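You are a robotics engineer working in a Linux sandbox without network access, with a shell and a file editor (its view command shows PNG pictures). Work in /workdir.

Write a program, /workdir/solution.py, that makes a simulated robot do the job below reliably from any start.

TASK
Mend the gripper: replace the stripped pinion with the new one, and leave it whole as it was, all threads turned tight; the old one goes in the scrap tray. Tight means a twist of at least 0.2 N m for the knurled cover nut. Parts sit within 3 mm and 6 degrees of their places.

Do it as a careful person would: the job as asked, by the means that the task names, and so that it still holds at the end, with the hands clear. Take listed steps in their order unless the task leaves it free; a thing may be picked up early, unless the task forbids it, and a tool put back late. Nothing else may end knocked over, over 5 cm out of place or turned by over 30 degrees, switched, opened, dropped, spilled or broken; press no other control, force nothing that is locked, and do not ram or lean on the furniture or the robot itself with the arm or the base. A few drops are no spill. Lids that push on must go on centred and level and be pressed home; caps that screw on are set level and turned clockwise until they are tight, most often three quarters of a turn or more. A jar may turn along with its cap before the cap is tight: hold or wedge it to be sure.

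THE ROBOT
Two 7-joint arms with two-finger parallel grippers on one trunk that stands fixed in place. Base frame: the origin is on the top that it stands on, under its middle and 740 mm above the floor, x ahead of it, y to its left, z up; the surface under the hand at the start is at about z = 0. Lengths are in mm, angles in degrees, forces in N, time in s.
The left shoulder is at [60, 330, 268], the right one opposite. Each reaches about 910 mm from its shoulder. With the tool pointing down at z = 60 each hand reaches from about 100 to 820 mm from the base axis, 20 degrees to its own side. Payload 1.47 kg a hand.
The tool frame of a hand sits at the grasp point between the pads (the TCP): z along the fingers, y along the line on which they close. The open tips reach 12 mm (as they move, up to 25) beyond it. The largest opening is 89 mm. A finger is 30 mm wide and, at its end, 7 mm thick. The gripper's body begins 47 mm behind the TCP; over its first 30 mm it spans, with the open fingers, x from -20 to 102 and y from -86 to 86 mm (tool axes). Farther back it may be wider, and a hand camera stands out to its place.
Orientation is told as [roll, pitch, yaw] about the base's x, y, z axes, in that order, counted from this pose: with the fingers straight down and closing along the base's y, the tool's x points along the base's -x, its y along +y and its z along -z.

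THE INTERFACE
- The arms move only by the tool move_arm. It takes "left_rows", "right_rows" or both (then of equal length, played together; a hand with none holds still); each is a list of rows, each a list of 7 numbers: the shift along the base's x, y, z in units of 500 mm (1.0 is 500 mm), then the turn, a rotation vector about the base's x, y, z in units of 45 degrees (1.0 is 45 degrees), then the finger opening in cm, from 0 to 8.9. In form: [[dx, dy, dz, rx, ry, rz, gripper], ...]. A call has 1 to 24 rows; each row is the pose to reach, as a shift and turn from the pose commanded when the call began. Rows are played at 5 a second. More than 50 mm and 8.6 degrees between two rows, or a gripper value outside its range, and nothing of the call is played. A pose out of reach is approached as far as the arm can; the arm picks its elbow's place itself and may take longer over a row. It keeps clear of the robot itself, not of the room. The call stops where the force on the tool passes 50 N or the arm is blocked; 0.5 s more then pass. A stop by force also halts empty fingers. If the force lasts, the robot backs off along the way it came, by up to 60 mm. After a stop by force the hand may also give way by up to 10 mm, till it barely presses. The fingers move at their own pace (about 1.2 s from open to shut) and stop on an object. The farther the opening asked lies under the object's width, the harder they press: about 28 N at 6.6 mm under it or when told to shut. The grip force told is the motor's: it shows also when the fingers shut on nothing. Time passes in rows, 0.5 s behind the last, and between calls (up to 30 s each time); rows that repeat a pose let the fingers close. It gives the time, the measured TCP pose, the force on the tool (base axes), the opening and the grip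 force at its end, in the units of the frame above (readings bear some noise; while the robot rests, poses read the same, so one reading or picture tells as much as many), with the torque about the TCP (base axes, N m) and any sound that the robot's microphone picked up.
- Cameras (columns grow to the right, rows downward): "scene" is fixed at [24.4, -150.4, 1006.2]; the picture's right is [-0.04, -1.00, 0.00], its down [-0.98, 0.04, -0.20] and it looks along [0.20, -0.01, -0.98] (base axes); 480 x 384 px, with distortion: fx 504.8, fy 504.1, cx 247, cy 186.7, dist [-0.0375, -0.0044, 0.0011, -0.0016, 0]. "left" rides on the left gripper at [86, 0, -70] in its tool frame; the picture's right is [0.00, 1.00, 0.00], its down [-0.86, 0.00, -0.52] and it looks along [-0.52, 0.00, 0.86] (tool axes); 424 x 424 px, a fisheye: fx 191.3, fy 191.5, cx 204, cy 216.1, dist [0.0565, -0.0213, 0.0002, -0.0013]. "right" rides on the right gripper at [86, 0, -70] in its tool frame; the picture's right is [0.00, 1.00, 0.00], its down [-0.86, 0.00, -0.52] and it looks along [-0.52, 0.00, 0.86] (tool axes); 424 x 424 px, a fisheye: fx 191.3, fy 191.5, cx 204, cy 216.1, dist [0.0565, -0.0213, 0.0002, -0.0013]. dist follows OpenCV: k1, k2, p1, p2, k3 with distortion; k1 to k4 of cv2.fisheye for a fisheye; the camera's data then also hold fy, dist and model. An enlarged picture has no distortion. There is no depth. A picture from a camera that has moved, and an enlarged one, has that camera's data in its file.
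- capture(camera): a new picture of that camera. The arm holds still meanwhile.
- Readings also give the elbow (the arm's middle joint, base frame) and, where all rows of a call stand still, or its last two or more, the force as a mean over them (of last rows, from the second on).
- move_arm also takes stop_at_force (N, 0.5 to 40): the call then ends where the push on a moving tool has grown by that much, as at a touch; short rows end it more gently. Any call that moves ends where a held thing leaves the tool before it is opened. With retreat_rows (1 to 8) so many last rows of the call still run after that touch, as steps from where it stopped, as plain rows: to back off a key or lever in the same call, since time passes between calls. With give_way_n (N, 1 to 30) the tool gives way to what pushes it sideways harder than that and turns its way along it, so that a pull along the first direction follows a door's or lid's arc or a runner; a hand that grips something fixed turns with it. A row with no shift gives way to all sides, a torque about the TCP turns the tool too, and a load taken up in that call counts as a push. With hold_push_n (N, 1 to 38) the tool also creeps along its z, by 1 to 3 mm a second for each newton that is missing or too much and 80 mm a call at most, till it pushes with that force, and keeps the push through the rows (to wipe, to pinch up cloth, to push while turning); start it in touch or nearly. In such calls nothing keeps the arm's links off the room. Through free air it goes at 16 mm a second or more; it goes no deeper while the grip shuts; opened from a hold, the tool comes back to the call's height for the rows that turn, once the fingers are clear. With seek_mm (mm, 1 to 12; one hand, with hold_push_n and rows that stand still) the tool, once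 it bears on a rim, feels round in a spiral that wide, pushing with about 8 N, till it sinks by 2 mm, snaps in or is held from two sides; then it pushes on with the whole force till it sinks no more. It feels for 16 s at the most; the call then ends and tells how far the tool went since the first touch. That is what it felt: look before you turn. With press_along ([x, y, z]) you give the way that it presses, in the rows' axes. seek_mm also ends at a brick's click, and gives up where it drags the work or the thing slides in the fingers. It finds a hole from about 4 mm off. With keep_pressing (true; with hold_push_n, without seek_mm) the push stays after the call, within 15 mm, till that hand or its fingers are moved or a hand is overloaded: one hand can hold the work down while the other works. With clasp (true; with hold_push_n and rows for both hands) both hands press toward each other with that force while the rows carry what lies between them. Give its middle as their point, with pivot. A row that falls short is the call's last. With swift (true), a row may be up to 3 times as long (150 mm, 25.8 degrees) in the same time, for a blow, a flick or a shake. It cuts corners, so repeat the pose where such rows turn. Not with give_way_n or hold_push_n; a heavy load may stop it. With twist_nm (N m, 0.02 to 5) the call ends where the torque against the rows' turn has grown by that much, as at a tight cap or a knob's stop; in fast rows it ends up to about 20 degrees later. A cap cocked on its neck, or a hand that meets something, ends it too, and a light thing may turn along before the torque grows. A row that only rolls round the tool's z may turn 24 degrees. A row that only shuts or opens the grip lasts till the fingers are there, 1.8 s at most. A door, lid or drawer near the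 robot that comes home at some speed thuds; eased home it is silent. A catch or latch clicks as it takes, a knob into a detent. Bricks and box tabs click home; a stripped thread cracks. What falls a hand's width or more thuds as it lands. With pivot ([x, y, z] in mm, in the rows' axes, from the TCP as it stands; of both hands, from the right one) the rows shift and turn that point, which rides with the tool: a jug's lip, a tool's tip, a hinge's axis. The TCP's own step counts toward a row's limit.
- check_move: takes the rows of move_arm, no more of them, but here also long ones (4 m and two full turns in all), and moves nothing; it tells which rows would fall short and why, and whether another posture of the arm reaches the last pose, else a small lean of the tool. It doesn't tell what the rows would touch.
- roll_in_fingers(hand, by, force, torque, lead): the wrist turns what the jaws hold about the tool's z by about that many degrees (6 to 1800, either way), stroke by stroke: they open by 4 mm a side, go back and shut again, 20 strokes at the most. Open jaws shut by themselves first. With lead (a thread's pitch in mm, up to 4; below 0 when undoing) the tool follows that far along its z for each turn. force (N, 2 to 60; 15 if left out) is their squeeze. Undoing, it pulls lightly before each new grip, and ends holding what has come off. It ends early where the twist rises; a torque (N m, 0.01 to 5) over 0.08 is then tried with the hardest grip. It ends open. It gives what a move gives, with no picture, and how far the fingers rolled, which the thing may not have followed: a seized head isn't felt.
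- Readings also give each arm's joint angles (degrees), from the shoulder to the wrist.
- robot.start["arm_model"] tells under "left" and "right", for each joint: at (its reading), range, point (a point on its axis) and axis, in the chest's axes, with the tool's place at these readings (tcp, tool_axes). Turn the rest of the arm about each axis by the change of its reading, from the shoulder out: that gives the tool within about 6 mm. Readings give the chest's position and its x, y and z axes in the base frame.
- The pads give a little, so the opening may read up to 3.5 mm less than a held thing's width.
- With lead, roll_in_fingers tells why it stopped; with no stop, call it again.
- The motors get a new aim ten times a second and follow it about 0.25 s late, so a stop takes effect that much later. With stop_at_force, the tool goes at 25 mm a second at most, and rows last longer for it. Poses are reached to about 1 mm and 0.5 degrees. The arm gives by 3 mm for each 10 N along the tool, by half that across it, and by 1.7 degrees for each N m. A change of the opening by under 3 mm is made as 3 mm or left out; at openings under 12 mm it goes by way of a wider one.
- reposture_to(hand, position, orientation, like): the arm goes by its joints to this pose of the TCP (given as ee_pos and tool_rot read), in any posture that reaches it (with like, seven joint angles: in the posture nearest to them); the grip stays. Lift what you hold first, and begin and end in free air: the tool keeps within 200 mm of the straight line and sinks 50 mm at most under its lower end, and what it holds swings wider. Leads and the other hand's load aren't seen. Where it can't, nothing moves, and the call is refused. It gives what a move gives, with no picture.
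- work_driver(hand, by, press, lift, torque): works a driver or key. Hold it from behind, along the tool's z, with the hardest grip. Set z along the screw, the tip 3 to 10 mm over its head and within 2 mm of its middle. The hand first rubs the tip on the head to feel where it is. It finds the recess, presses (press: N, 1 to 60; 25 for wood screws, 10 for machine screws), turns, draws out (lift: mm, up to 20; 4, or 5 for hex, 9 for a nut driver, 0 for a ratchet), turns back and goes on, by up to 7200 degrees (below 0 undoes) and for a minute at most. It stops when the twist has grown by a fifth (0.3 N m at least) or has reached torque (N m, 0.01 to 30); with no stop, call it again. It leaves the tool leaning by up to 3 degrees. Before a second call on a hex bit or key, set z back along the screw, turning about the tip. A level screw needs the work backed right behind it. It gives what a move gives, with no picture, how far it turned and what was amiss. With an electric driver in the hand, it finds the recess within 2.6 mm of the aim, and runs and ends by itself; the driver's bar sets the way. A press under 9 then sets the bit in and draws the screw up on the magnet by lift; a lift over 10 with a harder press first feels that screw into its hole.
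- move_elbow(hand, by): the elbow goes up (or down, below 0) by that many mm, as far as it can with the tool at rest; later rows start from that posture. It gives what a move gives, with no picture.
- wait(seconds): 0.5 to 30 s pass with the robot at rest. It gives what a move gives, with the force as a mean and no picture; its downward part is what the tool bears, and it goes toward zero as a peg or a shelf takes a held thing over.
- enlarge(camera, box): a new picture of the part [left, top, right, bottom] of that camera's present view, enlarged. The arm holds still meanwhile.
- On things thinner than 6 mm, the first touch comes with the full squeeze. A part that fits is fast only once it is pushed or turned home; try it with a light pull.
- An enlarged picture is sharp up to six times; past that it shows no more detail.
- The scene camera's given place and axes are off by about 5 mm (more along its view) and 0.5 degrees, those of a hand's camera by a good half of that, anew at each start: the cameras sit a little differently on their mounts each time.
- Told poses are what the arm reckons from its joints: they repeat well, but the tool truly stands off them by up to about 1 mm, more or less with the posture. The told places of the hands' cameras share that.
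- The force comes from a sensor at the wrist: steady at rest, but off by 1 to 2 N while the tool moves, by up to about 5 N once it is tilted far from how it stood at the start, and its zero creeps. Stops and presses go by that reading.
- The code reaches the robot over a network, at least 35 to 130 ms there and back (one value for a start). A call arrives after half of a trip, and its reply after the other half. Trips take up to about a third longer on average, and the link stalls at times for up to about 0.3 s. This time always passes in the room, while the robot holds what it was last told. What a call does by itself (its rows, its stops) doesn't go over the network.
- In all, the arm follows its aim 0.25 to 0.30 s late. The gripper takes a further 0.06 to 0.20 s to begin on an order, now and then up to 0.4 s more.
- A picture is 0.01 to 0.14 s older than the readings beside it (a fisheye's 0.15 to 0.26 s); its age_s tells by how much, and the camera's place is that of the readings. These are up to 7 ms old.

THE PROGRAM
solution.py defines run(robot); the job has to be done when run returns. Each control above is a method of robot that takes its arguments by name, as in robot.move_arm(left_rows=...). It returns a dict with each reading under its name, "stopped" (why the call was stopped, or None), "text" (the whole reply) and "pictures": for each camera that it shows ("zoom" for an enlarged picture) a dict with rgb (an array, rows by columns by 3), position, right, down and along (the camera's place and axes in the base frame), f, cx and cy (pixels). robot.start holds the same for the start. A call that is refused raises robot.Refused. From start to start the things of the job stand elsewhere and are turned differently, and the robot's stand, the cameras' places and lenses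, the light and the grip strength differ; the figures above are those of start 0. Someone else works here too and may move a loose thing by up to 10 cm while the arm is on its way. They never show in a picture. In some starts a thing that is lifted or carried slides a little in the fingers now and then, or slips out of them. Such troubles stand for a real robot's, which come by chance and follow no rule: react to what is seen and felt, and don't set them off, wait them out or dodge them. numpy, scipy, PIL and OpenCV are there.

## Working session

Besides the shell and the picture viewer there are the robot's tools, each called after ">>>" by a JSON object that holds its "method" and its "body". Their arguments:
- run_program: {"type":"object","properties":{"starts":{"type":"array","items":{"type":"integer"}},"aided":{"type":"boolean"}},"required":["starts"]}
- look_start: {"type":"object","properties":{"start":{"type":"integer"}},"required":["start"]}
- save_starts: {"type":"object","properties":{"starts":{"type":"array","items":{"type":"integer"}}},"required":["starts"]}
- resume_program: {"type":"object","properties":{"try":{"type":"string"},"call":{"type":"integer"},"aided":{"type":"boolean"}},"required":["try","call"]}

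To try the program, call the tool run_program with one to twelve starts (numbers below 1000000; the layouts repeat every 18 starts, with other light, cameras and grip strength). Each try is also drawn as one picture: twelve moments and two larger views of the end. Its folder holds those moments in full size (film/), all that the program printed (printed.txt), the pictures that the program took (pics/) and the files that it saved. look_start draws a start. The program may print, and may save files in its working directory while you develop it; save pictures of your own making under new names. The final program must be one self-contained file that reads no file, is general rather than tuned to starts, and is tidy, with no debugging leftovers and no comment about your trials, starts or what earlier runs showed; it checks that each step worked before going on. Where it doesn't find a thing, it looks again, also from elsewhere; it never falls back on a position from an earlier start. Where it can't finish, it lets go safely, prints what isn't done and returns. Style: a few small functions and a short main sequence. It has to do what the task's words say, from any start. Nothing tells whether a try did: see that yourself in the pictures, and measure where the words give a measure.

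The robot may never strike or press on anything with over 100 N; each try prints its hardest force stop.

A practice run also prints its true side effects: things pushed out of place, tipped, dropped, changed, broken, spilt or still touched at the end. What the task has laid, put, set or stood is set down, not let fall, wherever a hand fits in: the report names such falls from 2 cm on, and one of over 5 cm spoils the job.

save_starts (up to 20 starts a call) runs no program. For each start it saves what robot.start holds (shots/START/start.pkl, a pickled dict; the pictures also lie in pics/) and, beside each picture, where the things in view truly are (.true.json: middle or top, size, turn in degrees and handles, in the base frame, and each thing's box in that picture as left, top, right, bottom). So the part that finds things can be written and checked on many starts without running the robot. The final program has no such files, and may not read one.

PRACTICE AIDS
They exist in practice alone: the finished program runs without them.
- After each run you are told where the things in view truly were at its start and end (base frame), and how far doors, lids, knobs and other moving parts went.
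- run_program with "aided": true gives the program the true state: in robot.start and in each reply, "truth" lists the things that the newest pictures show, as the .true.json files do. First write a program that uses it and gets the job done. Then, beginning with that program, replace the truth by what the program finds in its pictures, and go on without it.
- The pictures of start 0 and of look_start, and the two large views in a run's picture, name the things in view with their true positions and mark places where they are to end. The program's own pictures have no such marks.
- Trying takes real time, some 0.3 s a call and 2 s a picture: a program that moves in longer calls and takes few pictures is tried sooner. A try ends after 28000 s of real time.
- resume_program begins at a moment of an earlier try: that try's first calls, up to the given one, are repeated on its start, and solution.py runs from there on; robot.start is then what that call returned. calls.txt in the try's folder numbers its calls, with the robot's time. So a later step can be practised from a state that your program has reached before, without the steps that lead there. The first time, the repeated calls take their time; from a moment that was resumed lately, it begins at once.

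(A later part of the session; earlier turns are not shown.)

```bash
cd /workdir/dev; cat src/c_hand.py
```

```text
# ---------------------------------------------------------------- the robot

WRIST = 155              # the wrist turns this far to either side
REACH = (175, 690)       # from the shoulder, with the fingers down
STRETCH = 380            # nearer than this to the shoulder, the elbow swings out backward
CRUISE = 200             # the hand and what it holds pass over the gearbox at this height
HIGH = 330               # and over everything at this one
TRIES = 5
STROKES = 16             # of the wrist on one nut, at the most


class Hand:
    """One arm, its fingers pointing down. A stop is its x, y, z and yaw, the yaw counted as the wrist winds."""

    def __init__(self, robot, side):
        self.robot, self.side, self.sign = robot, side, 1 if side == 'left' else -1
        self.shoulder = FLAT * np.add(robot.start['arm_model'][side]['point'][0], robot.start['chest position'])
        self.mount = np.zeros(6)     # correction of its camera's place
        self.slack = 13              # room left beside a part that it reaches for
        self.load = None             # the part in the fingers
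        self.hold = None             # that part's pose in the hand
        self.read(robot.start)
        self.opening = min(self.width, 89)
        self.first_pose = self.pose

    def read(self, reply):
        angles = reply[self.side + '_tool_rot']
        self.pose = Pose(np.array(reply[self.side + '_ee_pos']), Rotation.from_euler('xyz', angles, degrees=True))
        self.joints = reply[self.side + '_joint angles']
        self.stop = self.stop_at(self.pose, self.sign * self.joints[6])
        self.width = reply[self.side + '_width']
        self.twist = reply[self.side + '_wrist_torque'][2]
        if self.load and self.width < self.load.kind.width - 5:
            part, self.load = self.load, None
            below = level(at_height(self.pose.place, part.kind.height), (self.pose * self.hold).yaw)
            part.pose = part.seat if span(self.pose.place, part.seat.place) < 15 else below
            dev_log('SLIPPED', part.kind.name, self.stop)  #DEV
            raise Slipped(f'the {part.kind.name} slipped out of the fingers')
        return reply

    def easy_yaw(self, place):
        """The yaw at which the wrist is in the middle of its range."""
        return heading(place[:3] - self.shoulder) + 180

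    def winding(self, stop):
        return stop[3] - self.easy_yaw(stop)

    def stop_at(self, pose, winding=0.0):
        near = self.easy_yaw(pose.place) + winding
        return np.append(pose.place, near + wrap(pose.yaw - near))

    def stop_for(self, pose):
        """The stop, wound like the present one, at which the held part has that pose."""
        return self.stop_at(pose * self.hold.inverse(), self.winding(self.stop))

    def reaches(self, places, margin=0):
        distance = span(places, self.shoulder)
        return (distance > REACH[0] + margin) & (distance < REACH[1] - margin)

    def solids(self):
        """Fingers, their links, the camera, its counterpart and the gripper's body."""
        pad = (self.width if self.load else self.opening) / 2
        return [((0, pad + 6.5, 0), (15, 6.5, 25)), ((0, -pad - 6.5, 0), (15, 6.5, 25)),
                ((0, 0, 51), (20, pad + 42, 26)), ((-62, 0, 80), (45, 30, 33)), ((45, 0, 125), (20, 25, 30)),
                ((0, 0, 170), (40, 66, 93))]

    def body_points(self, with_load):
        boxes = boxes_at(level(np.zeros(3)), self.solids())
        if self.load and with_load:
            boxes += boxes_at(self.hold, self.load.kind.solids)
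        return np.concatenate([box.points() for box in boxes])

    def rows(self, path):
        """The rows for a path. One with little turn also sets the hand upright again."""
        changes = np.asarray(path) - self.stop
        lean = (turned(self.stop[3]) * self.pose.turn.inv()).as_rotvec(degrees=True) * (abs(changes[:, 3]).max() < 20)
        rows = [[*change[:3] / 500, *(lean + change[3] * UP) / 45, self.opening / 10] for change in changes]
        return {self.side + '_rows': np.array(rows).tolist()}

    def can_follow(self, path):
        return 'every row is in reach' in self.robot.check_move(**self.rows(path))['text']

    def play(self, path, **guards):
        """Plays one call; true if one of the guards ended it."""
        reply = self.read(self.robot.move_arm(**self.rows(path), **guards))
        if reply['stopped']:
            self.rest()
        if 'out of reach' in reply['text'] or (reply['stopped'] and not guards):
            raise Trouble(f"the {self.side} arm was held up: {reply['stopped'] or 'out of reach'}")
        return bool(reply['stopped'])

    def follow(self, *stops, step=45.0, **guards):
        path = spaced([self.stop, *stops], step, 7.5)
        return any(self.play(path[k:k + 24], **guards) for k in range(0, len(path), 24))

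    def pursue(self, stops):
        """Follows a long way as far as the arm proves able to; true if that is to its end."""
        path = spaced([self.stop, *stops], 45, 7.5)
        for k in range(0, len(path), 24):
            if not self.can_follow(path[k:k + 24]):
                return False
            self.play(path[k:k + 24])
            self.straighten()
        return True

    def rise(self, height, **options):
        return self.follow(raised(self.stop, height), **options)

    def roll(self, angle, pace=23.5, **guards):
        """Turns on the spot, counter-clockwise from above, by pace degrees a row."""
        return self.play(spaced([self.stop, self.stop + [0, 0, 0, angle]], 1, pace), **guards)

    def roll_room(self, direction):
        """How far the hand can turn on the spot in that direction."""
        most = WRIST - direction * self.winding(self.stop)
        for angle in np.arange(min(most, 2 * WRIST), 0, -15):
            if self.can_follow(spaced([self.stop, self.stop + [0, 0, 0, direction * (angle + 4)]], 1, 23.5)):
                return angle
        return 0.0

    def reposture(self, stop, like):
        self.read(self.robot.reposture_to(hand=self.side, position=stop[:3].tolist(), orientation=[0, 0, wrap(stop[3])],
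                                          like=[float(angle) for angle in like]))

    def straighten(self):
        """In free air, turns a shoulder that has drifted back in line with the hand, which keeps its place."""
        if abs(self.joints[2]) > 15 and self.stop[2] > CRUISE - 5:
            aside = heading(self.stop[:3] - self.shoulder)
            with suppress(self.robot.Refused):
                self.reposture(self.stop, [-self.sign * aside, self.joints[1], 0, self.joints[3], 0, self.joints[5],
                                           self.sign * self.winding(self.stop)])

    def stand(self, count=1, **options):
        self.read(self.robot.move_arm(**{self.side + '_rows': [[0, 0, 0, 0, 0, 0, self.opening / 10]] * count}, **options))

    def seek(self):
        """Presses the held part on lightly and feels round until it sinks."""
        self.stand(2, hold_push_n=5, seek_mm=4)
        self.rest()

    def fingers(self, opening):
        if abs(opening - self.opening) > 1:
            self.opening = opening
            self.stand()

    def open_for(self, kind):
        self.fingers(kind.width + 2 * self.slack)

    def shut_on(self, kind):
        """Shuts the fingers as hard as they go; true if they stop at the part's width."""
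        self.fingers(0)
        return abs(self.width - kind.width) < 3

    def release(self):
        part, self.load = self.load, None
        pose = self.pose * self.hold
        part.pose = level(pose.place, pose.yaw)
        self.open_for(part.kind)
        return part

    def rest(self):
        self.read(self.robot.wait(seconds=0.5))

    def look(self, place=None, radius=0):
        """A picture of the whole view or, enlarged, of the surroundings of a place."""
        self.rest()
        if place is None:
            return remounted(self.robot.capture(camera=self.side)['pictures'][self.side], self.mount)
        lens, place = self.robot.start['pictures'][self.side], (self.first_pose * self.pose.inverse())(place)
        half = np.clip(radius * pixels_per_mm(lens, place), 36, 115)
        middle = np.clip(project(lens, place), half, len(lens['rgb']) - 1 - half)
        box = [int(value) for value in (*middle - half, *middle + half)]
        return remounted(self.robot.enlarge(camera=self.side, box=box)['pictures']['zoom'], self.mount)


def raised(stop, height):
    return stop + [0, 0, height, 0]


def with_height(stop, z):
    return raised(stop, z - stop[2])


def spaced(stops, step, turn):
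    """The path through the stops, the first left out, in steps no longer than step and turn."""
    path = []
    for a, b in zip(stops, stops[1:]):
        count = max(np.linalg.norm(b[:3] - a[:3]) / step, abs(b[3] - a[3]) / turn)
        path.extend(np.linspace(a, b, 1 + int(np.ceil(count - 1e-6)))[1:])
    return path or [stops[-1]]


class Bench:
    """What is known of the things on the table."""

    def __init__(self, robot):
        self.robot = robot
        self.hands = [Hand(robot, 'left'), Hand(robot, 'right')]
        self.worker, self.helper = self.hands
        self.posts = [Box(level(place), (60, 60, 400)) for place in [np.zeros(3)] + [h.shoulder for h in self.hands]]
        self.gearbox = self.tray = self.leaflet = None
        self.parts = []

    def list_parts(self):
        tight = [self.gearbox * level([0, y, 0]) for y in (STUD_OFFSET, -STUD_OFFSET)]
        shaft = self.gearbox * level((PINION_TOP - COVER_TOP) * UP)
        self.nuts = [Part(NUT, pose * level(THREAD_TURNS * THREAD_PITCH * UP), pose) for pose in tight]
        self.cover = Part(COVER, self.gearbox, self.gearbox)
        self.old, self.new = Part(OLD_PINION, shaft, shaft), Part(NEW_PINION, shaft, None)
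        self.parts = [*self.nuts, self.cover, self.old, self.new]

    def backdrop(self):
        """All that lies behind the leaflet, where a wall may be."""
        depth = self.gearbox.inverse()(self.leaflet.pose.place)[1]
        return Box(self.gearbox * level([0, depth + np.sign(depth) * (LEAFLET_DEPTH + 500), 0]), (2000, 500, 2000))

    def obstacles(self, but=None):
        boxes = [self.tray] if self.tray and self.tray is not but else []
        if self.leaflet:
            boxes += [self.leaflet, self.backdrop()]
        if self.gearbox:
            boxes += boxes_at(self.gearbox, GEARBOX_SOLIDS)
        for part in self.parts:
            if part.pose and part is not but and all(hand.load is not part for hand in self.hands):
                boxes += boxes_at(part.pose, part.kind.solids)
        return boxes

    def in_tray(self, place, margin=0):
        return bool(self.tray) and (abs(self.tray.pose.inverse()(place)[:2]) < np.array(TRAY_HALF[:2]) - margin).all()

    def gaps(self, hand, path, but=None, with_load=True):
        """For each obstacle, how near the hand and its load come to it on that path."""
        body = hand.body_points(with_load)
        points = np.concatenate([level(stop[:3], stop[3])(body) for stop in path])
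        return np.array([box.distance(points).min() for box in self.obstacles(but)] + [np.inf])

    def room(self, places):
        """How far places on the table are from everything."""
        return np.min([box.distance(at_height(places, 10)) for box in self.obstacles() + self.posts], axis=0)

    def sightings(self, pic, part, least=0.4):
        """Where on the table the picture shows something like the part, or that share of it, the likeliest first."""
        kind = part.kind
        view = TopView(pic, at_height(self.gearbox.place, kind.half[2]))
        hiders = [box for box in self.obstacles(but=part) + self.posts if box is not self.tray]
        found = [level(at_height(pose.place, kind.height + TRAY_FLOOR * self.in_tray(pose.place)), pose.yaw)
                 for pose in view.patches(kind.tint, kind.half, least, 1.8)
                 if in_sight(pic, pose.place[None], hiders)[0] and any(hand.reaches(pose.place) for hand in self.hands)]
        return sorted(found, key=lambda pose: span(pose.place, (part.pose or self.gearbox).place))

    def notice(self, pic):
        """Follows the tray and the loose parts if the picture shows that they have been moved."""
        self.tray = spot_tray(pic, self.gearbox.place) or self.tray
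        for part in self.parts:
            if part.pose is None or (part.pose.place[2] < 50 and all(hand.load is not part for hand in self.hands)):
                for pose in self.sightings(pic, part, 0.85 if part.pose else 0.4)[:1]:
                    if part.pose is None or 20 < span(pose.place, part.pose.place) < 130:
                        dev_log('NOTICED', part.kind.name, part.pose and part.pose.place, pose.place)  #DEV
                        part.pose = pose


def route_to(hand, goal, height, turning):
    """The way to over a stop: up to the height and round the shoulder. Turning is the share of its turn at each place."""
    share = np.linspace(0, 1, len(turning))
    start, end = hand.stop[:3] - hand.shoulder, goal[:3] - hand.shoulder
    bearings = heading(start) + share * wrap(heading(end) - heading(start))
    radii = np.interp(share, [0, 1], [span(start, 0), span(end, 0)])
    places = hand.shoulder + turned(bearings).apply([1, 0, 0]) * radii[:, None]
    windings = hand.winding(hand.stop) + turning * (hand.winding(goal) - hand.winding(hand.stop))
    arc = np.column_stack([places + height * UP, bearings + 180 + windings])
    return [with_height(hand.stop, height), *arc, with_height(goal, height)]


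def routes(hand, goal, lowest):
    """Ways to over a stop, the low ones first, the hand turning on the way, before or after it."""
    for height in sorted({max(height, goal[2], lowest) for height in (0, CRUISE, HIGH)}):
        for turning in (np.linspace(0, 1, 9), np.ones(9), np.zeros(9)):
            yield route_to(hand, goal, height, turning)


def travel(bench, hand, goals, hover=0.0, but=None):
    """Brings the hand to hover over the first of the goals that it can get down to, and returns that goal."""
    lowest = 0 if bench.leaflet else HIGH
    hand.straighten()
    for goal in goals:
        if bench.gaps(hand, spaced([raised(goal, 60), goal], 15, 1), but).min() < 0.5:
            continue
        for route in routes(hand, raised(goal, hover), lowest):
            clear = bench.gaps(hand, spaced(route, 30, 15)) > np.clip(bench.gaps(hand, route[:1]) - 2, 0.5, 8)
            if clear.all() and hand.can_follow([*route, goal]) and hand.pursue(route) and hand.pursue([raised(goal, hover)]):
                return goal
    raise NoWay(f'the {hand.side} hand finds no way there')


def ranked(bench, hand, poses, but=None):
    """The stops for these poses of the hand: those with much room and little turning first."""
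    def merit(stop):
        room = np.minimum(bench.gaps(hand, [stop, raised(stop, 30)], but), 20).sum()
        return room - 0.5 * span(stop[:3], poses[0].place) - 0.01 * abs(stop[3] - hand.stop[3]) - 0.015 * abs(hand.winding(stop))

    stops = [hand.stop_at(pose) for pose in poses]
    return sorted((stop for stop in stops if abs(hand.winding(stop)) < WRIST), key=merit, reverse=True)


def any_yaw(place, step=15, first=0):
    return [level(place, first + yaw) for yaw in np.arange(0, 360, step)]


def withdraw(bench, hand):
    """Takes the hand up and away from the gearbox, to its own side."""
    bearing = heading(bench.gearbox.place - hand.shoulder)
    places = [hand.shoulder + turned(bearing + hand.sign * aside).apply([STRETCH, 0, HIGH + 70]) for aside in (70, 55, 40, 25, 10)]
    travel(bench, hand, chain.from_iterable(ranked(bench, hand, any_yaw(place, 45)) for place in places))


def park(bench, hand):
    """Puts an arm out to its side, with its shoulder turned away from the work."""
    y = hand.sign * max(430.0, hand.sign * bench.gearbox.place[1] + 300)
    hand.reposture(np.array([340, y, 500, -90 * hand.sign]), like=[70, -42, -62, 97, -38, 115, 100])
```

```bash
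cd /workdir/dev; cat src/d_job.py; cat src/z_dev.py
```

```text
# ---------------------------------------------------------------- looking round

def overviews(bench, hand, centre):
    """Pictures from high up: from over the centre first, then from places round it."""
    for shift in ([0, 0, 0], [0, -170, 0], [0, 170, 0], [150, -170, 0], [150, 170, 0], [-100, 0, 0]):
        poses = [level(at_height(centre + shift, z), yaw) * level([ahead, 0, 0])
                 for yaw, ahead, z in product((0, 45, -45, 90, -90), (86, 0), (HIGH + 50, HIGH))]
        stops = [hand.stop_at(pose) for pose in poses if STRETCH - 30 < span(pose.place, hand.shoulder) < REACH[1]]
        try:
            travel(bench, hand, [stop for stop in stops if abs(hand.winding(stop)) < WRIST])
        except NoWay:
            continue
        yield hand.look()


def find_gearbox(bench):
    """Its rough pose: from the first pictures, or else from new ones."""
    ahead = np.array([300.0, 0, 0])
    first = bench.robot.start['pictures']
    for pic in chain((first[name] for name in ('left', 'right', 'scene')),
                     *(overviews(bench, hand, ahead + [0, 150 * hand.sign, 0]) for hand in bench.hands)):
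        pose = spot_gearbox(pic, ahead)
        if pose:
            return pose
    raise Trouble('the gripper to be mended is not to be seen')


def calibration_views(bench, hand):
    pics = []
    for winding, height in ((-110, 40), (-35, 0), (40, 30), (115, 0)):
        place = at_height(bench.gearbox.place, CRUISE + height)
        try:
            travel(bench, hand, [np.append(place, hand.easy_yaw(place) + winding + off) for off in (0, 20, -20, 40)])
        except NoWay:
            continue
        pics.append(hand.look(bench.gearbox.place, 75))
    return pics


def survey(bench):
    """Finds everything, chooses the arm that does the work and calibrates its camera."""
    for hand in bench.hands:
        hand.follow(with_height(hand.stop, HIGH + 70))
    bench.gearbox = find_gearbox(bench)
    if not bench.worker.reaches(bench.gearbox.place, STUD_OFFSET):
        bench.worker, bench.helper = bench.helper, bench.worker
    hand = bench.worker
    park(bench, bench.helper)
    for overview in overviews(bench, hand, bench.gearbox.place):
        bench.gearbox = spot_gearbox(overview, bench.gearbox.place) or bench.gearbox
        bench.leaflet = spot_leaflet(overview, bench.gearbox.place) or bench.leaflet
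        bench.notice(overview)
        if bench.tray and bench.leaflet:
            break
    if not bench.tray:
        raise Trouble('the scrap tray is not to be seen')
    hand.fingers(60)
    hand.mount, bench.gearbox = calibrate(calibration_views(bench, hand), bench.gearbox)
    hand.slack = 5
    dev_log('CAL', hand.mount, bench.gearbox.place, bench.gearbox.yaw, 'tray', bench.tray.pose.place, 'leaflet', bench.leaflet and bench.leaflet.pose.place)  #DEV
    bench.list_parts()
    bench.notice(remounted(overview, hand.mount))


def sees(hand, part, reach):
    """Looks closely at where the part should be; true, and its pose is taken, if it is there."""
    kind = part.kind
    pic = hand.look(part.pose.place - kind.height / 2 * UP, kind.half[1] + reach + 8)
    pose, score = measure(pic, kind, part.pose, reach, swing=min(kind.period / 2, 11.25))
    if score > GOOD_FIT:
        part.pose = pose
    return score > GOOD_FIT


def sits_at(hand, part, place):
    """Lets go of the part and looks closely at it; true if it sits at that place on the gearbox."""
    hand.open_for(part.kind)
    hand.rise(50)
    pic = hand.look(place, part.kind.half[1] + 16)
    pose, score = measure(pic, part.kind, level(place, part.pose.yaw), 4, depth=14, swing=min(part.kind.period / 2, 6))
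    if score > GOOD_FIT:
        part.pose = pose
    sight = (place - pic['position']) / np.linalg.norm(place - pic['position'])
    across, along = np.linalg.norm(np.cross(pose.place - place, sight)), (pose.place - place) @ sight
    dev_log('SITS', part.kind.name, 'across', across, 'along', along)  #DEV
    if score < GOOD_FIT or across > 2 or abs(along) > 4:
        return False
    part.pose = level(place, pose.yaw)
    return True


def guesses(bench, hand, part):
    """Where to look for a part: where it was, then wherever a wider view shows something like it."""
    centre = bench.gearbox.place
    if part.pose:
        centre = part.pose.place
        yield part.pose
    for pic in chain(overviews(bench, hand, centre), overviews(bench, hand, bench.gearbox.place)):
        bench.notice(pic)
        yield from bench.sightings(pic, part)[:2]


# ---------------------------------------------------------------- handling

def grips(bench, hand, part):
    """The stops at which the hand can take the part, the best first: the cover lengthwise if there is room."""
    def stops(step, backs):
        poses = any_yaw(part.pose.place + part.kind.grip * UP, step, part.pose.yaw)
        return ranked(bench, hand, [pose * level([back, 0, 0]) for back in backs for pose in poses], but=part)

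    if part is bench.cover:
        yield from stops(180, [0])
    yield from stops(7.5, [0, -6] if part is bench.new else [0])


def reach_for(bench, hand, part):
    """Brings the open fingers round the part; false if it is not where it was thought to be."""
    hand.open_for(part.kind)
    travel(bench, hand, (with_height(stop, CRUISE) for stop in grips(bench, hand, part)))
    if not sees(hand, part, 16):
        return False
    seen = part.pose
    goal = travel(bench, hand, grips(bench, hand, part), hover=50, but=part)
    if not sees(hand, part, 5):
        return False
    goal = goal + [*(part.pose.place - seen.place), 0]
    hand.follow(raised(goal, 30))
    if hand.follow(goal, step=4, stop_at_force=6):
        hand.rise(40)
        return False
    return True


def lift(hand, part):
    """Draws the gripped part straight up; false if a light pull does not free it."""
    hold = hand.pose.inverse() * part.pose
    hand.load, hand.hold = part, level(hold.place * [1, 0, 1], wrap(hold.yaw, part.kind.period))
    start = hand.stop
    if hand.rise(7, step=1.2, stop_at_force=8) or hand.rise(part.kind.entry + 8, step=4, stop_at_force=12):
        hand.follow(start, step=4, stop_at_force=12)
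        hand.load = None
    return hand.load is part


def take(bench, hand, part):
    """Finds the part and picks it up. What lies out of the hand's reach, the other arm brings nearer."""
    for guess in guesses(bench, hand, part):
        part.pose = guess
        if hand is bench.worker and not hand.reaches(guess.place):
            with_helper(bench, part, set_between)
        for _ in range(2):
            if not reach_for(bench, hand, part):
                break
            if hand.shut_on(part.kind) and lift(hand, part):
                return
    raise Trouble(f'the {part.kind.name} could not be picked up')


def carry(bench, hand, part, deliver):
    """Takes the part and delivers it, taking it up again as often as it gets lost on the way."""
    for _ in range(TRIES):
        try:
            if hand.load is not part:
                take(bench, hand, part)
            if deliver(bench, hand):
                return
        except Slipped as slip:
            print(slip)
    raise Trouble(f'the {part.kind.name} could not be brought to its place')


def with_helper(bench, part, deliver):
    withdraw(bench, bench.worker)
    carry(bench, bench.helper, part, deliver)
    withdraw(bench, bench.helper)
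    park(bench, bench.helper)


def placings(bench, hand, poses, but=None):
    """The stops that bring the held part into one of the poses, the best first."""
    return ranked(bench, hand, [pose * hand.hold.inverse() for pose in poses], but)


def hover_over(bench, hand, spots, but=None):
    """Brings the held part over the first of the spots on which it can be stood, and returns the stop for that."""
    kind = hand.load.kind
    stops = (placings(bench, hand, any_yaw(spot + kind.height * UP), but)[:6] for spot in spots)
    return travel(bench, hand, chain.from_iterable(stops), CRUISE - kind.height - kind.grip, but)


def set_down(hand, goal):
    """Lowers the held part until it touches and lets go; true if it is then seen standing there."""
    top = goal[2] + hand.hold.place[2]
    hand.follow(raised(goal, 16))
    if not hand.follow(raised(goal, -8), step=1.5, stop_at_force=3):
        raise Trouble(f'the {hand.load.kind.name} does not come to stand')
    part = hand.release()
    part.pose = level(at_height(part.pose.place, top), part.pose.yaw)
    hand.rise(50)
    return sees(hand, part, 10)


def free_spots(bench, hands):
    """Places on the table that these hands reach with ease, with much room and near the gearbox, the best first."""
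    spots = grid(at_height(bench.gearbox.place, 0), 400, 20).reshape(-1, 3)
    apart = [span(spots, hand.pose.place) > 270 for hand in bench.hands if not hand.load]
    spots = spots[np.all([spots[:, 0] > 90, *apart, *(hand.reaches(spots, 35) for hand in hands)], axis=0)]
    cramped = sum(np.maximum(STRETCH - span(spots, hand.shoulder), 0) for hand in hands)
    merit = np.minimum(bench.room(spots), 110) - 0.1 * span(spots, bench.gearbox.place) - 0.2 * cramped
    return spots[np.argsort(-merit)[:80:8]]


def set_aside(bench, hand, hands=None):
    for _ in range(TRIES):
        goal = hover_over(bench, hand, free_spots(bench, hands or [hand]))
        bench.notice(hand.look())
        if bench.gaps(hand, [goal]).min() > 0:
            return set_down(hand, goal)
    raise Trouble(f'there is no room for the {hand.load.kind.name}')


def set_between(bench, hand):
    return set_aside(bench, hand, bench.hands)


def to_tray(bench, hand):
    for _ in range(TRIES):
        spots = [at_height(bench.tray.pose([x, y, 0]), TRAY_FLOOR) for x, y in product((0, 15, -15), (0, 30, -30))]
        goal = hover_over(bench, hand, [spot for spot in spots if hand.reaches(spot)], but=bench.tray)
        bench.tray = spot_tray(hand.look(), goal[:3]) or bench.tray
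        if bench.in_tray(goal[:3], 26):
            return set_down(hand, goal)
    raise Trouble('the scrap tray is not to be found')


def see_hold(hand):
    """Measures how the part lies in the fingers; false if it does not show upright."""
    kind, guess = hand.load.kind, hand.pose * hand.hold
    pic = hand.look(guess.place - kind.height / 2 * UP, kind.half[1] + 14)
    pose, score = measure(pic, replace(kind, outline=kind.shaded), guess, 4, depth=8, swing=4 * (kind is COVER),
                          hiders=boxes_at(hand.pose, hand.solids()[:2]))
    dev_log('HOLD', hand.hold.place, hand.hold.yaw, '->', (hand.pose.inverse() * pose).place, (hand.pose.inverse() * pose).yaw)  #DEV
    if score > GOOD_FIT:
        hold = hand.pose.inverse() * pose
        hand.hold = level(hold.place, hold.yaw)
    return score > GOOD_FIT


def touch_down(hand, goal):
    """Lowers the held part until it touches; returns how far over the goal the hand then is."""
    hand.follow(with_height(hand.stop, goal[2] - 5), step=1.2, stop_at_force=5)
    dev_log('TOUCH', hand.load.kind.name, 'off', hand.stop - goal)  #DEV
    return hand.stop[2] - goal[2]


def feel_home(hand, seat):
    """Lowers the held part, feeling for its shaft or studs and for the gaps of the racks; true if it goes on."""
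    kind, goal = hand.load.kind, hand.stop_for(seat)
    rim = max(2.2, 0.65 * kind.entry)
    hand.follow(raised(goal, kind.entry + 8))
    hand.follow(raised(goal, kind.entry + 3))
    if touch_down(hand, goal) > rim:
        hand.seek()
        dev_log('SEEK', kind.name, 'off', hand.stop - goal)  #DEV
    for yaw in (4, -8, 12, -16, 20):
        if kind is NEW_PINION and abs(hand.stop[2] - goal[2] - RACK_HEIGHT) < 3:
            hand.follow(hand.stop_for(hand.pose * hand.hold * level(2 * UP, yaw)))
            touch_down(hand, goal)
    return hand.stop[2] - goal[2] < rim


def to_seat(bench, hand):
    """Puts the held part onto its shaft or studs; true if it is then seen to sit there."""
    part, kind = hand.load, hand.load.kind
    stops = placings(bench, hand, any_yaw(part.seat.place, max(kind.period, 15), part.seat.yaw))
    hovers = [raised(stop, kind.entry + 16) for stop in stops if bench.gaps(hand, [stop], with_load=False).min() > 0]
    if hovers:
        hover = travel(bench, hand, hovers)
        seat = level(part.seat.place, (level(hover[:3], hover[3]) * hand.hold).yaw)
        for _ in range(3):
            if not see_hold(hand):
                break
            if feel_home(hand, seat):
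                return sits_at(hand, hand.release(), seat.place)
            hand.follow(with_height(hand.stop, hover[2]), step=8)
    set_aside(bench, hand)
    return False


# ---------------------------------------------------------------- the nuts

def new_grip(hand, nut, turns, direction):
    """Grips the nut, so many turns up its thread, wound back for a stroke in that direction; returns its length."""
    top = at_height(nut.seat.place, COVER_TOP + THREAD_PITCH * np.clip(turns, 0, THREAD_TURNS))
    nut.pose = level(top)
    hand.open_for(NUT)
    hand.roll(-direction * hand.roll_room(-direction))
    hand.follow(np.append(top + NUT.grip * UP, hand.stop[3]))
    stroke = hand.roll_room(direction)
    if not hand.shut_on(NUT) or stroke < 150:
        raise Trouble('the nut cannot be turned')
    return stroke


def unscrew(bench, nut):
    """Turns the nut until a light pull lifts it, and keeps it in the fingers."""
    hand, turns = bench.worker, 0.0
    if not any(reach_for(bench, hand, nut) for _ in range(TRIES)):
        raise Trouble('the nut cannot be gripped')
    for _ in range(STROKES):
        stroke = new_grip(hand, nut, turns, 1)
        hand.roll(stroke)
        turns += stroke / 360
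        nut.pose = level(hand.pose.place - NUT.grip * UP)
        if turns > THREAD_TURNS - 0.1 and lift(hand, nut):
            return
    raise Trouble('the nut does not come off')


def run_down(hand, nut):
    """Turns the nut, which rests on its stud, until it bears on the cover; false if it does not take the thread."""
    turns = THREAD_TURNS
    for _ in range(STROKES):
        stroke = new_grip(hand, nut, turns, -1)
        hand.rise(-THREAD_PITCH)
        if hand.roll(-stroke, twist_nm=0.13):
            dev_log('BEARS in the stroke from', turns)  #DEV
            return True
        turns -= stroke / 360
        if turns < -2:
            break
    return False


def tighten(hand, nut):
    """Turns the nut until the pads slip, then grips it anew; true if it withstands a tight twist."""
    hand.roll(55 - new_grip(hand, nut, 0, -1), twist_nm=TOO_TIGHT)
    hand.open_for(NUT)
    hand.rest()
    idle = hand.twist
    hand.shut_on(NUT)
    hand.rest()
    dev_log('TWIST idle', idle, 'gripped', hand.twist)  #DEV
    return hand.roll(-48, pace=4, twist_nm=max(TIGHT + idle - hand.twist, 0.1))


def fit_nut(bench, nut):
    """Puts the nut on and screws it down; true if it ends on the cover and tight."""
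    hand = bench.worker
    for _ in range(TRIES):
        carry(bench, hand, nut, to_seat)
        if reach_for(bench, hand, nut) and run_down(hand, nut):
            tight = any(tighten(hand, nut) for _ in range(TRIES))
            if sits_at(hand, nut, at_height(nut.seat.place, COVER_TOP)):
                return tight
            unscrew(bench, nut)
    return False


# ---------------------------------------------------------------- the job

def take_off_nuts(bench):
    for nut in bench.nuts:
        try:
            unscrew(bench, nut)
        except Slipped as slip:
            print(slip)
        carry(bench, bench.worker, nut, set_aside)


def take_off_cover(bench):
    carry(bench, bench.worker, bench.cover, set_aside)


def scrap_old_pinion(bench):
    try:
        carry(bench, bench.worker, bench.old, to_tray)
    except NoWay:
        carry(bench, bench.worker, bench.old, set_between)
        with_helper(bench, bench.old, to_tray)


def fit_new_pinion(bench):
    carry(bench, bench.worker, bench.new, to_seat)


def fit_cover(bench):
    carry(bench, bench.worker, bench.cover, to_seat)


def fit_nuts(bench):
    if not all([fit_nut(bench, nut) for nut in bench.nuts]):
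        raise Trouble('a nut does not get tight')


def check_tray(bench):
    for pic in islice(overviews(bench, bench.worker, bench.tray.pose.place), 1):
        bench.notice(pic)
    if not bench.in_tray(bench.old.pose.place):
        scrap_old_pinion(bench)


def let_go(bench):
    """Sets down whatever is still held and takes the hands away."""
    for hand in bench.hands:
        try:
            if hand.load:
                set_aside(bench, hand)
            if hand is bench.worker and bench.gearbox:
                hand.fingers(max(hand.opening, NUT.width + 10))
                withdraw(bench, hand)
        except (Trouble, bench.robot.Refused) as trouble:
            print(f'The {hand.side} hand could not be taken away: {trouble}')


def run(robot):
    robot = DevRobot(robot)  #DEV
    bench = Bench(robot)
    steps = [survey, take_off_nuts, take_off_cover, scrap_old_pinion, fit_new_pinion, fit_cover, fit_nuts, check_tray]
    try:
        while steps:
            dev_log('==== STEP', steps[0].__name__)  #DEV
            steps[0](bench)
            steps.pop(0)
    except (Trouble, robot.Refused) as trouble:
        dev_trace()  #DEV
        print(f'Stopped: {trouble}. Not done:', ', '.join(step.__name__.replace('_', ' ') for step in steps))
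    let_go(bench)

import pickle, traceback, time
np.set_printoptions(precision=2, suppress=True, linewidth=200)
_LOG = open('log.txt', 'w'); _N = [0]; _TRUTH = [None]
DEV_LIMIT = 1400
class Watchdog(BaseException):
    pass
def dev_log(*a):
    print(*[round(float(x), 2) if isinstance(x, (float, np.floating)) else x for x in a], file=_LOG, flush=True)
def dev_trace():
    dev_log(traceback.format_exc())
class DevRobot:
    def __init__(self, robot):
        self._r, self.start, self.Refused, self._n, self._t0 = robot, robot.start, robot.Refused, 0, robot.start['t']
    def __getattr__(self, name):
        def call(**kw):
            self._n += 1
            d = getattr(self._r, name)(**kw)
            if 'truth' in d and name in ('capture', 'enlarge'): _TRUTH[0] = d['truth']
            if name == 'capture':
                pickle.dump(d['pictures'], open(f'wide{self._n:04d}.pkl', 'wb'))
            if name == 'check_move':
                if 'every row is in reach' not in d['text']: dev_log(f'  [{self._n} check]', d['text'][:200].replace('\n', ' '))
            elif name in ('move_arm', 'reposture_to'):
                s = kw.get('hand') or ('left' if 'left_rows' in kw else 'right')
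                extra = [l[:150] for l in d['text'].split('\n') if l and not l.startswith(('t:', 'left_', 'right_', 'chest', 'hardest press', 'stops so far')) and 'allow a turn' not in l]
                rows = kw.get(s + '_rows', [[0] * 7]); g = {k: round(v, 2) for k, v in kw.items() if k in ('twist_nm', 'stop_at_force', 'seek_mm')}
                dev_log(f"  [{self._n} {s[0]} n{len(rows)} o{rows[-1][6] * 10:.0f} {g or ''}] t={d['t']} {d[s+'_ee_pos']} r={d[s+'_tool_rot']} w={d[s+'_width']} g={d[s+'_grasp_force']} F={d[s+'_contact_force']} Tz={d[s+'_wrist_torque'][2]} J={[round(v) for v in d[s+'_joint angles']]} j7={d[s+'_joint angles'][6]} E={[round(v) for v in d[s+'_elbow']]}", *extra)
            if d.get('t', 0) - self._t0 > DEV_LIMIT or self._n > 1.3 * DEV_LIMIT:
                dev_trace(); raise Watchdog()
            return d
        return call
def dev_truth(kind, pose):
    tr = _TRUTH[0]
    if not tr: return ''
    things = tr if isinstance(tr, list) else [t for v in tr.values() for t in (v['things'] if isinstance(v, dict) else v)]
    word = {'nut': 'cover nut', 'cover': 'gear cover', 'closed gearbox': 'gear cover'}.get(kind.name, kind.name)
    like = [t for t in things if word in t['name'] and 'centre' in t]
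    if not like: return 'TRUE -'
    t = min(like, key=lambda t: span(t['centre'], pose.place))
    return f"TRUE {t['centre'][:2]} top {t['foot_top_z'][1]} yaw {t['yaw']} tilt {t['tilt']}"
def dev_fit(pic, kind, guess, pose, score, outline, options):
    _N[0] += 1; name = f"fit{_N[0]:03d}"
    dev_log('FIT', name, kind.name, 'guess', guess.place, guess.yaw, '->', pose.place, pose.yaw, 'score', score, dev_truth(kind, pose))
    flat = lambda p: (p.place, p.turn.as_quat())
    options = dict(options, hiders=[(flat(b.pose), b.half) for b in options.get('hiders', ())])
    pickle.dump(dict(pic=pic, kind=kind.name, guess=flat(guess), pose=flat(pose), options=options), open(name + '.pkl', 'wb'))
    im = pic['rgb'][:, :, ::-1].copy()
    for p in project(pic, pose(outline[:, 0])):
        if np.isfinite(p).all() and abs(p).max() < 2000: cv2.circle(im, tuple(int(v) for v in p * 16), 12, (0, 0, 255), -1, cv2.LINE_AA, 4)
    cv2.putText(im, f'{kind.name} {score:.2f}', (3, 30), 0, 0.5, (0, 255, 255), 1)
    cv2.imwrite(name + '.jpg', im)
```

```bash
cd /workdir; ls runs | tail -20; cat runs/026*/printed.txt | cut -c1-220 | head -80; cat dev/fake.py; cat dev/lg.sh; cat dev/build.py
```

```text
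017_start2
018_start2
019_start2
020_start2
021_start2
022_start2
023_start0
024_start0
024_start13
024_start2
024_start4
025_start0
025_start1
025_start3
025_start5
025_start6
025_start7
025_start8
025_start9
026_start2
goto [0.8, 0.5] t 121.0 [258.1, -78.8, 127.6] rot [0.1, 0.2, -89.4] w 25.5 g 21.4 F [-0.3, 0.0, -0.4] T [0.0, -0.05, 0.01]
   touch 0.8 t 123.9 [257.8, -79.4, 122.5] rot [0.1, 0.1, -89.4] w 25.5 g 21.6 F [0.0, 0.0, 0.3] T [-0.03, -0.01, -0.02]
      TRUTH [{'centre': [258.0, -80.0, 99.0], 'yaw': -81.0, 'tilt': 0, 'foot_top_z': [92.0, 107.0]}]
   seek 0.4 t 135.6 [258.1, -79.3, 122.1] rot [0.3, 0.0, -88.2] w 25.5 g 20.7 F [-0.3, 0.4, 1.1] T [-0.02, 0.03, -0.01] the left tool went since the first touch: [0.3, 0.3, -0.6] stopped in row 2 (left hand): it sank and
      TRUTH [{'centre': [258.0, -80.0, 99.0], 'yaw': -77.0, 'tilt': 0, 'foot_top_z': [92.0, 107.0]}]
   turned 150 t 141.3 [258.5, -80.9, 121.9] rot [0.4, 0.4, 121.7] w 25.5 g 21.1 F [1.8, -5.1, -2.0] T [-0.12, -0.01, 0.03]
      TRUTH [{'centre': [258.0, -80.0, 99.0], 'yaw': 133.0, 'tilt': 0, 'foot_top_z': [91.0, 106.0]}]
   pull t 143.9 [258.2, -80.5, 122.4] rot [0.4, 0.2, 121.8] w 25.5 g 20.3 F [1.0, -2.8, -1.2] T [-0.15, -0.02, -0.03]
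      TRUTH [{'centre': [258.0, -80.0, 99.0], 'yaw': 133.0, 'tilt': 0, 'foot_top_z': [91.0, 106.0]}]
   back t 146.0 [257.9, -79.4, 122.6] rot [0.5, 0.2, -85.0] w 25.5 g 20.9 F [-0.4, 0.2, 2.8] T [-0.01, -0.03, -0.01]
   lifted t 147.8 [258.3, -79.1, 138.2] rot [0.5, 0.1, -85.3] w 25.5 g 21.3 F [-0.3, 0.5, -0.1] T [-0.05, -0.05, -0.01]
      TRUTH [{'centre': [259.0, -79.0, 115.0], 'yaw': -74.0, 'tilt': 0, 'foot_top_z': [107.0, 122.0]}]
goto [-2, 0] t 150.2 [255.9, -79.8, 127.7] rot [0.5, 0.2, -88.1] w 25.5 g 21.0 F [0.1, -0.3, 0.3] T [0.03, 0.0, 0.0]
   touch 1.0 t 153.3 [257.6, -79.6, 122.7] rot [0.5, 0.0, -88.0] w 25.5 g 20.6 F [4.4, -1.8, -0.6] T [-0.05, -0.03, -0.02]
      TRUTH [{'centre': [258.0, -80.0, 99.0], 'yaw': -77.0, 'tilt': 0, 'foot_top_z': [92.0, 107.0]}]
   turned 150 t 157.9 [258.0, -80.2, 122.4] rot [0.3, 0.4, 122.0] w 25.5 g 20.9 F [4.8, -2.4, -2.5] T [-0.12, -0.1, 0.03]
      TRUTH [{'centre': [258.0, -80.0, 99.0], 'yaw': 134.0, 'tilt': 0, 'foot_top_z': [91.0, 106.0]}]
   pull t 160.6 [257.8, -79.9, 122.7] rot [0.3, 0.4, 121.9] w 25.5 g 20.4 F [4.5, -1.9, -1.2] T [-0.06, -0.11, -0.02]
      TRUTH [{'centre': [258.0, -80.0, 99.0], 'yaw': 134.0, 'tilt': 0, 'foot_top_z': [91.0, 106.0]}]
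   back t 162.8 [257.2, -80.1, 123.1] rot [0.7, -0.1, -85.2] w 25.5 g 20.8 F [4.1, -1.2, 0.6] T [-0.08, -0.16, 0.0]
   lifted t 164.6 [255.6, -79.8, 138.7] rot [0.4, 0.1, -85.3] w 25.5 g 21.1 F [0.1, 0.1, -0.1] T [-0.02, 0.01, -0.01]
      TRUTH [{'centre': [256.0, -79.0, 115.0], 'yaw': -73.0, 'tilt': 0, 'foot_top_z': [107.0, 122.0]}]
goto [1, 1] t 167.0 [257.4, -78.6, 127.5] rot [0.4, 0.1, -88.3] w 25.5 g 21.6 F [-0.2, 0.1, 0.0] T [0.01, -0.03, -0.01]
   touch 1.7 t 169.8 [257.6, -80.2, 123.4] rot [0.4, 0.1, -88.3] w 25.5 g 21.6 F [-0.2, 0.0, 0.4] T [-0.03, -0.07, -0.02]
      TRUTH [{'centre': [258.0, -80.0, 99.0], 'yaw': -76.0, 'tilt': 0, 'foot_top_z': [92.0, 107.0]}]
   seek 1.2 t 181.6 [257.9, -79.3, 122.9] rot [0.9, 0.1, -87.3] w 25.5 g 20.7 F [-0.7, 0.4, 1.2] T [-0.01, 0.0, -0.01] the left tool went since the first touch: [0.2, 0.6, -0.2] stopped in row 2 (left hand): it sank and 
      TRUTH [{'centre': [258.0, -80.0, 99.0], 'yaw': -74.0, 'tilt': 0, 'foot_top_z': [92.0, 107.0]}]
   turned 90 t 185.7 [258.7, -80.0, 123.0] rot [0.9, 0.0, -177.2] w 25.5 g 21.1 F [0.2, -0.2, 0.4] T [0.02, -0.02, 0.01]
      TRUTH [{'centre': [258.0, -80.0, 99.0], 'yaw': -164.0, 'tilt': 0, 'foot_top_z': [91.0, 106.0]}]
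   pull t 188.3 [258.7, -80.0, 123.0] rot [0.9, 0.0, -177.2] w 25.5 g 21.3 F [0.0, -0.2, 0.4] T [0.04, -0.01, -0.01]
      TRUTH [{'centre': [258.0, -80.0, 99.0], 'yaw': -164.0, 'tilt': 0, 'foot_top_z': [91.0, 106.0]}]
   back t 190.1 [257.9, -79.6, 123.0] rot [0.9, 0.1, -84.2] w 25.5 g 20.8 F [-0.3, 0.3, 1.0] T [-0.02, 0.05, 0.0]
   lifted t 191.8 [257.8, -79.8, 138.6] rot [0.9, 0.1, -84.4] w 25.5 g 20.4 F [0.1, 0.5, -0.2] T [-0.06, -0.01, -0.01]
      TRUTH [{'centre': [259.0, -80.0, 115.0], 'yaw': -71.0, 'tilt': 0, 'foot_top_z': [107.0, 122.0]}]
goto [0.5, 0.5] t 194.3 [257.1, -80.2, 127.4] rot [0.8, 0.2, -87.1] w 25.5 g 20.7 F [0.1, 0.1, 0.0] T [0.0, 0.02, 0.0]
   touch 1.7 t 197.3 [257.5, -79.5, 123.4] rot [0.8, 0.1, -87.2] w 25.5 g 21.0 F [0.3, 0.2, 0.4] T [-0.02, 0.05, -0.03]
      TRUTH [{'centre': [258.0, -80.0, 99.0], 'yaw': -74.0, 'tilt': 0, 'foot_top_z': [92.0, 107.0]}]
   turned 45 t 199.2 [257.9, -79.4, 123.3] rot [0.8, 0.1, -132.2] w 25.5 g 21.0 F [0.6, -0.1, 0.3] T [0.01, 0.06, 0.02]
      TRUTH [{'centre': [258.0, -80.0, 99.0], 'yaw': -119.0, 'tilt': 0, 'foot_top_z': [91.0, 106.0]}]
   pull t 201.8 [257.9, -79.4, 123.3] rot [0.8, 0.1, -132.1] w 25.5 g 21.3 F [0.1, 0.2, 0.4] T [0.0, 0.03, 0.0]
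      TRUTH [{'centre': [258.0, -80.0, 99.0], 'yaw': -119.0, 'tilt': 0, 'foot_top_z': [91.0, 106.0]}]
   back t 203.0 [257.5, -79.4, 123.4] rot [0.7, 0.2, -84.4] w 25.5 g 21.1 F [-0.2, 0.2, 0.8] T [-0.01, -0.04, 0.01]
   lifted t 204.8 [257.6, -80.4, 139.1] rot [0.7, 0.2, -84.5] w 25.5 g 21.0 F [-0.1, 0.2, -0.2] T [-0.01, -0.01, -0.01]
      TRUTH [{'centre': [258.0, -81.0, 115.0], 'yaw': -71.0, 'tilt': 0, 'foot_top_z': [107.0, 122.0]}]
goto [-2, -1] t 207.3 [255.3, -80.6, 127.2] rot [0.7, 0.2, -87.3] w 25.5 g 20.6 F [-0.1, -0.1, -0.1] T [0.03, -0.04, 0.0]
   touch 4.5 t 209.5 [255.4, -80.9, 126.2] rot [0.7, 0.2, -87.2] w 25.5 g 21.1 F [0.0, 0.1, 0.6] T [-0.02, -0.02, 0.01]
      TRUTH [{'centre': [256.0, -81.0, 102.0], 'yaw': -74.0, 'tilt': 0, 'foot_top_z': [95.0, 110.0]}]
   seek 1.8 t 217.6 [257.6, -78.7, 123.5] rot [0.6, -0.3, -87.4] w 25.5 g 21.3 F [-0.3, -0.1, 1.1] T [-0.08, -0.05, 0.01] the left tool went since the first touch: [2.1, 2.0, -2.9] stopped in row 2 (left hand): it sank a
      TRUTH [{'centre': [258.0, -80.0, 99.0], 'yaw': -74.0, 'tilt': 0, 'foot_top_z': [92.0, 107.0]}]
   turned 90 t 221.7 [259.1, -79.9, 123.2] rot [0.7, -0.1, -177.3] w 25.5 g 20.7 F [2.8, -2.1, -1.0] T [-0.17, -0.09, 0.03]
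      TRUTH [{'centre': [258.0, -80.0, 99.0], 'yaw': -164.0, 'tilt': 0, 'foot_top_z': [91.0, 106.0]}]
   pull t 224.2 [259.0, -79.9, 123.2] rot [0.7, 0.1, -177.4] w 25.5 g 21.3 F [2.9, -2.4, -0.8] T [0.0, -0.08, 0.02]
      TRUTH [{'centre': [258.0, -80.0, 99.0], 'yaw': -164.0, 'tilt': 0, 'foot_top_z': [91.0, 106.0]}]
   back t 225.8 [257.4, -79.1, 123.6] rot [0.8, -0.1, -84.2] w 25.5 g 21.2 F [-0.1, 0.4, 0.9] T [-0.03, 0.01, -0.01]
   lifted t 227.6 [257.2, -79.0, 138.4] rot [0.8, -0.1, -84.3] w 25.5 g 20.6 F [-0.1, 0.2, 0.0] T [0.0, -0.03, 0.0]
      TRUTH [{'centre': [258.0, -80.0, 114.0], 'yaw': -71.0, 'tilt': 0, 'foot_top_z': [107.0, 122.0]}]
goto [1.0, 0.3] t 230.1 [257.8, -79.9, 127.2] rot [0.8, -0.1, -87.3] w 25.5 g 21.1 F [0.1, -0.3, -0.4] T [0.05, 0.02, 0.0]
   touch 2.1 t 232.8 [257.8, -79.3, 123.8] rot [0.8, -0.1, -87.4] w 25.5 g 20.9 F [-0.2, 0.0, 0.4] T [0.06, 0.01, -0.02]
      TRUTH [{'centre': [258.0, -80.0, 99.0], 'yaw': -74.0, 'tilt': 0, 'foot_top_z': [92.0, 107.0]}]
   seek 1.8 t 238.3 [257.9, -79.0, 123.5] rot [0.5, -0.9, -87.2] w 25.5 g 21.3 F [-0.1, 0.3, 0.5] T [-0.03, 0.06, 0.03] the left tool went since the first touch: [0.1, 0.4, -0.2] stopped in row 2 (left hand): it sank and
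      TRUTH [{'centre': [258.0, -80.0, 99.0], 'yaw': -74.0, 'tilt': 0, 'foot_top_z': [92.0, 107.0]}]
   turned 20 t 240.6 [258.3, -79.0, 123.5] rot [0.7, -0.8, -107.2] w 25.5 g 20.9 F [0.6, 0.3, 0.8] T [0.0, 0.02, 0.02]
      TRUTH [{'centre': [258.0, -80.0, 99.0], 'yaw': -94.0, 'tilt': 0, 'foot_top_z': [92.0, 107.0]}]
   pull t 243.2 [258.3, -79.0, 123.5] rot [0.6, -0.8, -107.2] w 25.5 g 21.3 F [0.3, 0.3, 0.5] T [-0.01, 0.04, -0.01]
      TRUTH [{'centre': [258.0, -80.0, 99.0], 'yaw': -94.0, 'tilt': 0, 'foot_top_z': [92.0, 107.0]}]
   back t 244.1 [258.2, -78.9, 123.5] rot [0.6, -0.8, -84.0] w 25.5 g 20.6 F [0.0, 0.3, 0.3] T [-0.02, -0.01, 0.0]
   lifted t 245.9 [257.5, -79.3, 138.6] rot [0.6, -0.8, -84.3] w 25.5 g 21.2 F [-0.2, 0.4, -0.3] T [-0.05, -0.04, -0.01]
      TRUTH [{'centre': [258.0, -80.0, 114.0], 'yaw': -71.0, 'tilt': 0, 'foot_top_z': [107.0, 122.0]}]
import pickle, os, numpy as np
os.chdir('/tmp')
import importlib.util
spec = importlib.util.spec_from_file_location('S', '/workdir/solution.py'); S = importlib.util.module_from_spec(spec)
import sys; sys.modules['S'] = S; spec.loader.exec_module(S)
class Fake:
    class Refused(Exception): pass
    def __init__(s, n): s.start = pickle.load(open(f'/workdir/shots/{n}/start.pkl', 'rb'))
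def bench(n, gearbox, yaw=90):
    b = S.Bench(Fake(n)); b.gearbox = S.level([*gearbox, 101], yaw); b.list_parts()
    pic = b.robot.start['pictures']
    for name in ('scene', 'left'):
        b.tray = S.spot_tray(pic[name], b.gearbox.place) or b.tray
        b.leaflet = S.spot_leaflet(pic[name], b.gearbox.place) or b.leaflet
    for h in b.hands: h.slack = 5
    return b
#!/bin/bash
# usage: lg.sh run_start from_regex [n lines]
grep -v 'check\]' /workdir/runs/$1/log.txt | sed -e 's/ j7=[-0-9.]*//' -e 's/ g=[0-9.]*//' -e 's/ E=\[[^]]*\]//' -e 's/ Tz=[-0-9.]*//' -e 's/stopped in row/STOP/' -e 's/(left hand): the force on the tool/f/' | cut -c1-${4:-200} | sed -n "/$2/,\$p" | head -${3:-60}
import sys, glob
final = 'final' in sys.argv
text = ''.join(open(f).read() for f in sorted(glob.glob('/workdir/dev/src/[a-y]_*.py')))
if final:
    text = ''.join(l for l in text.splitlines(True) if not l.rstrip().endswith('#DEV'))
else:
    text += open('/workdir/dev/src/z_dev.py').read()
compile(text, 'solution.py', 'exec')
open('/workdir/solution.py', 'w').write(text); print(len(text.splitlines()), 'lines')
```

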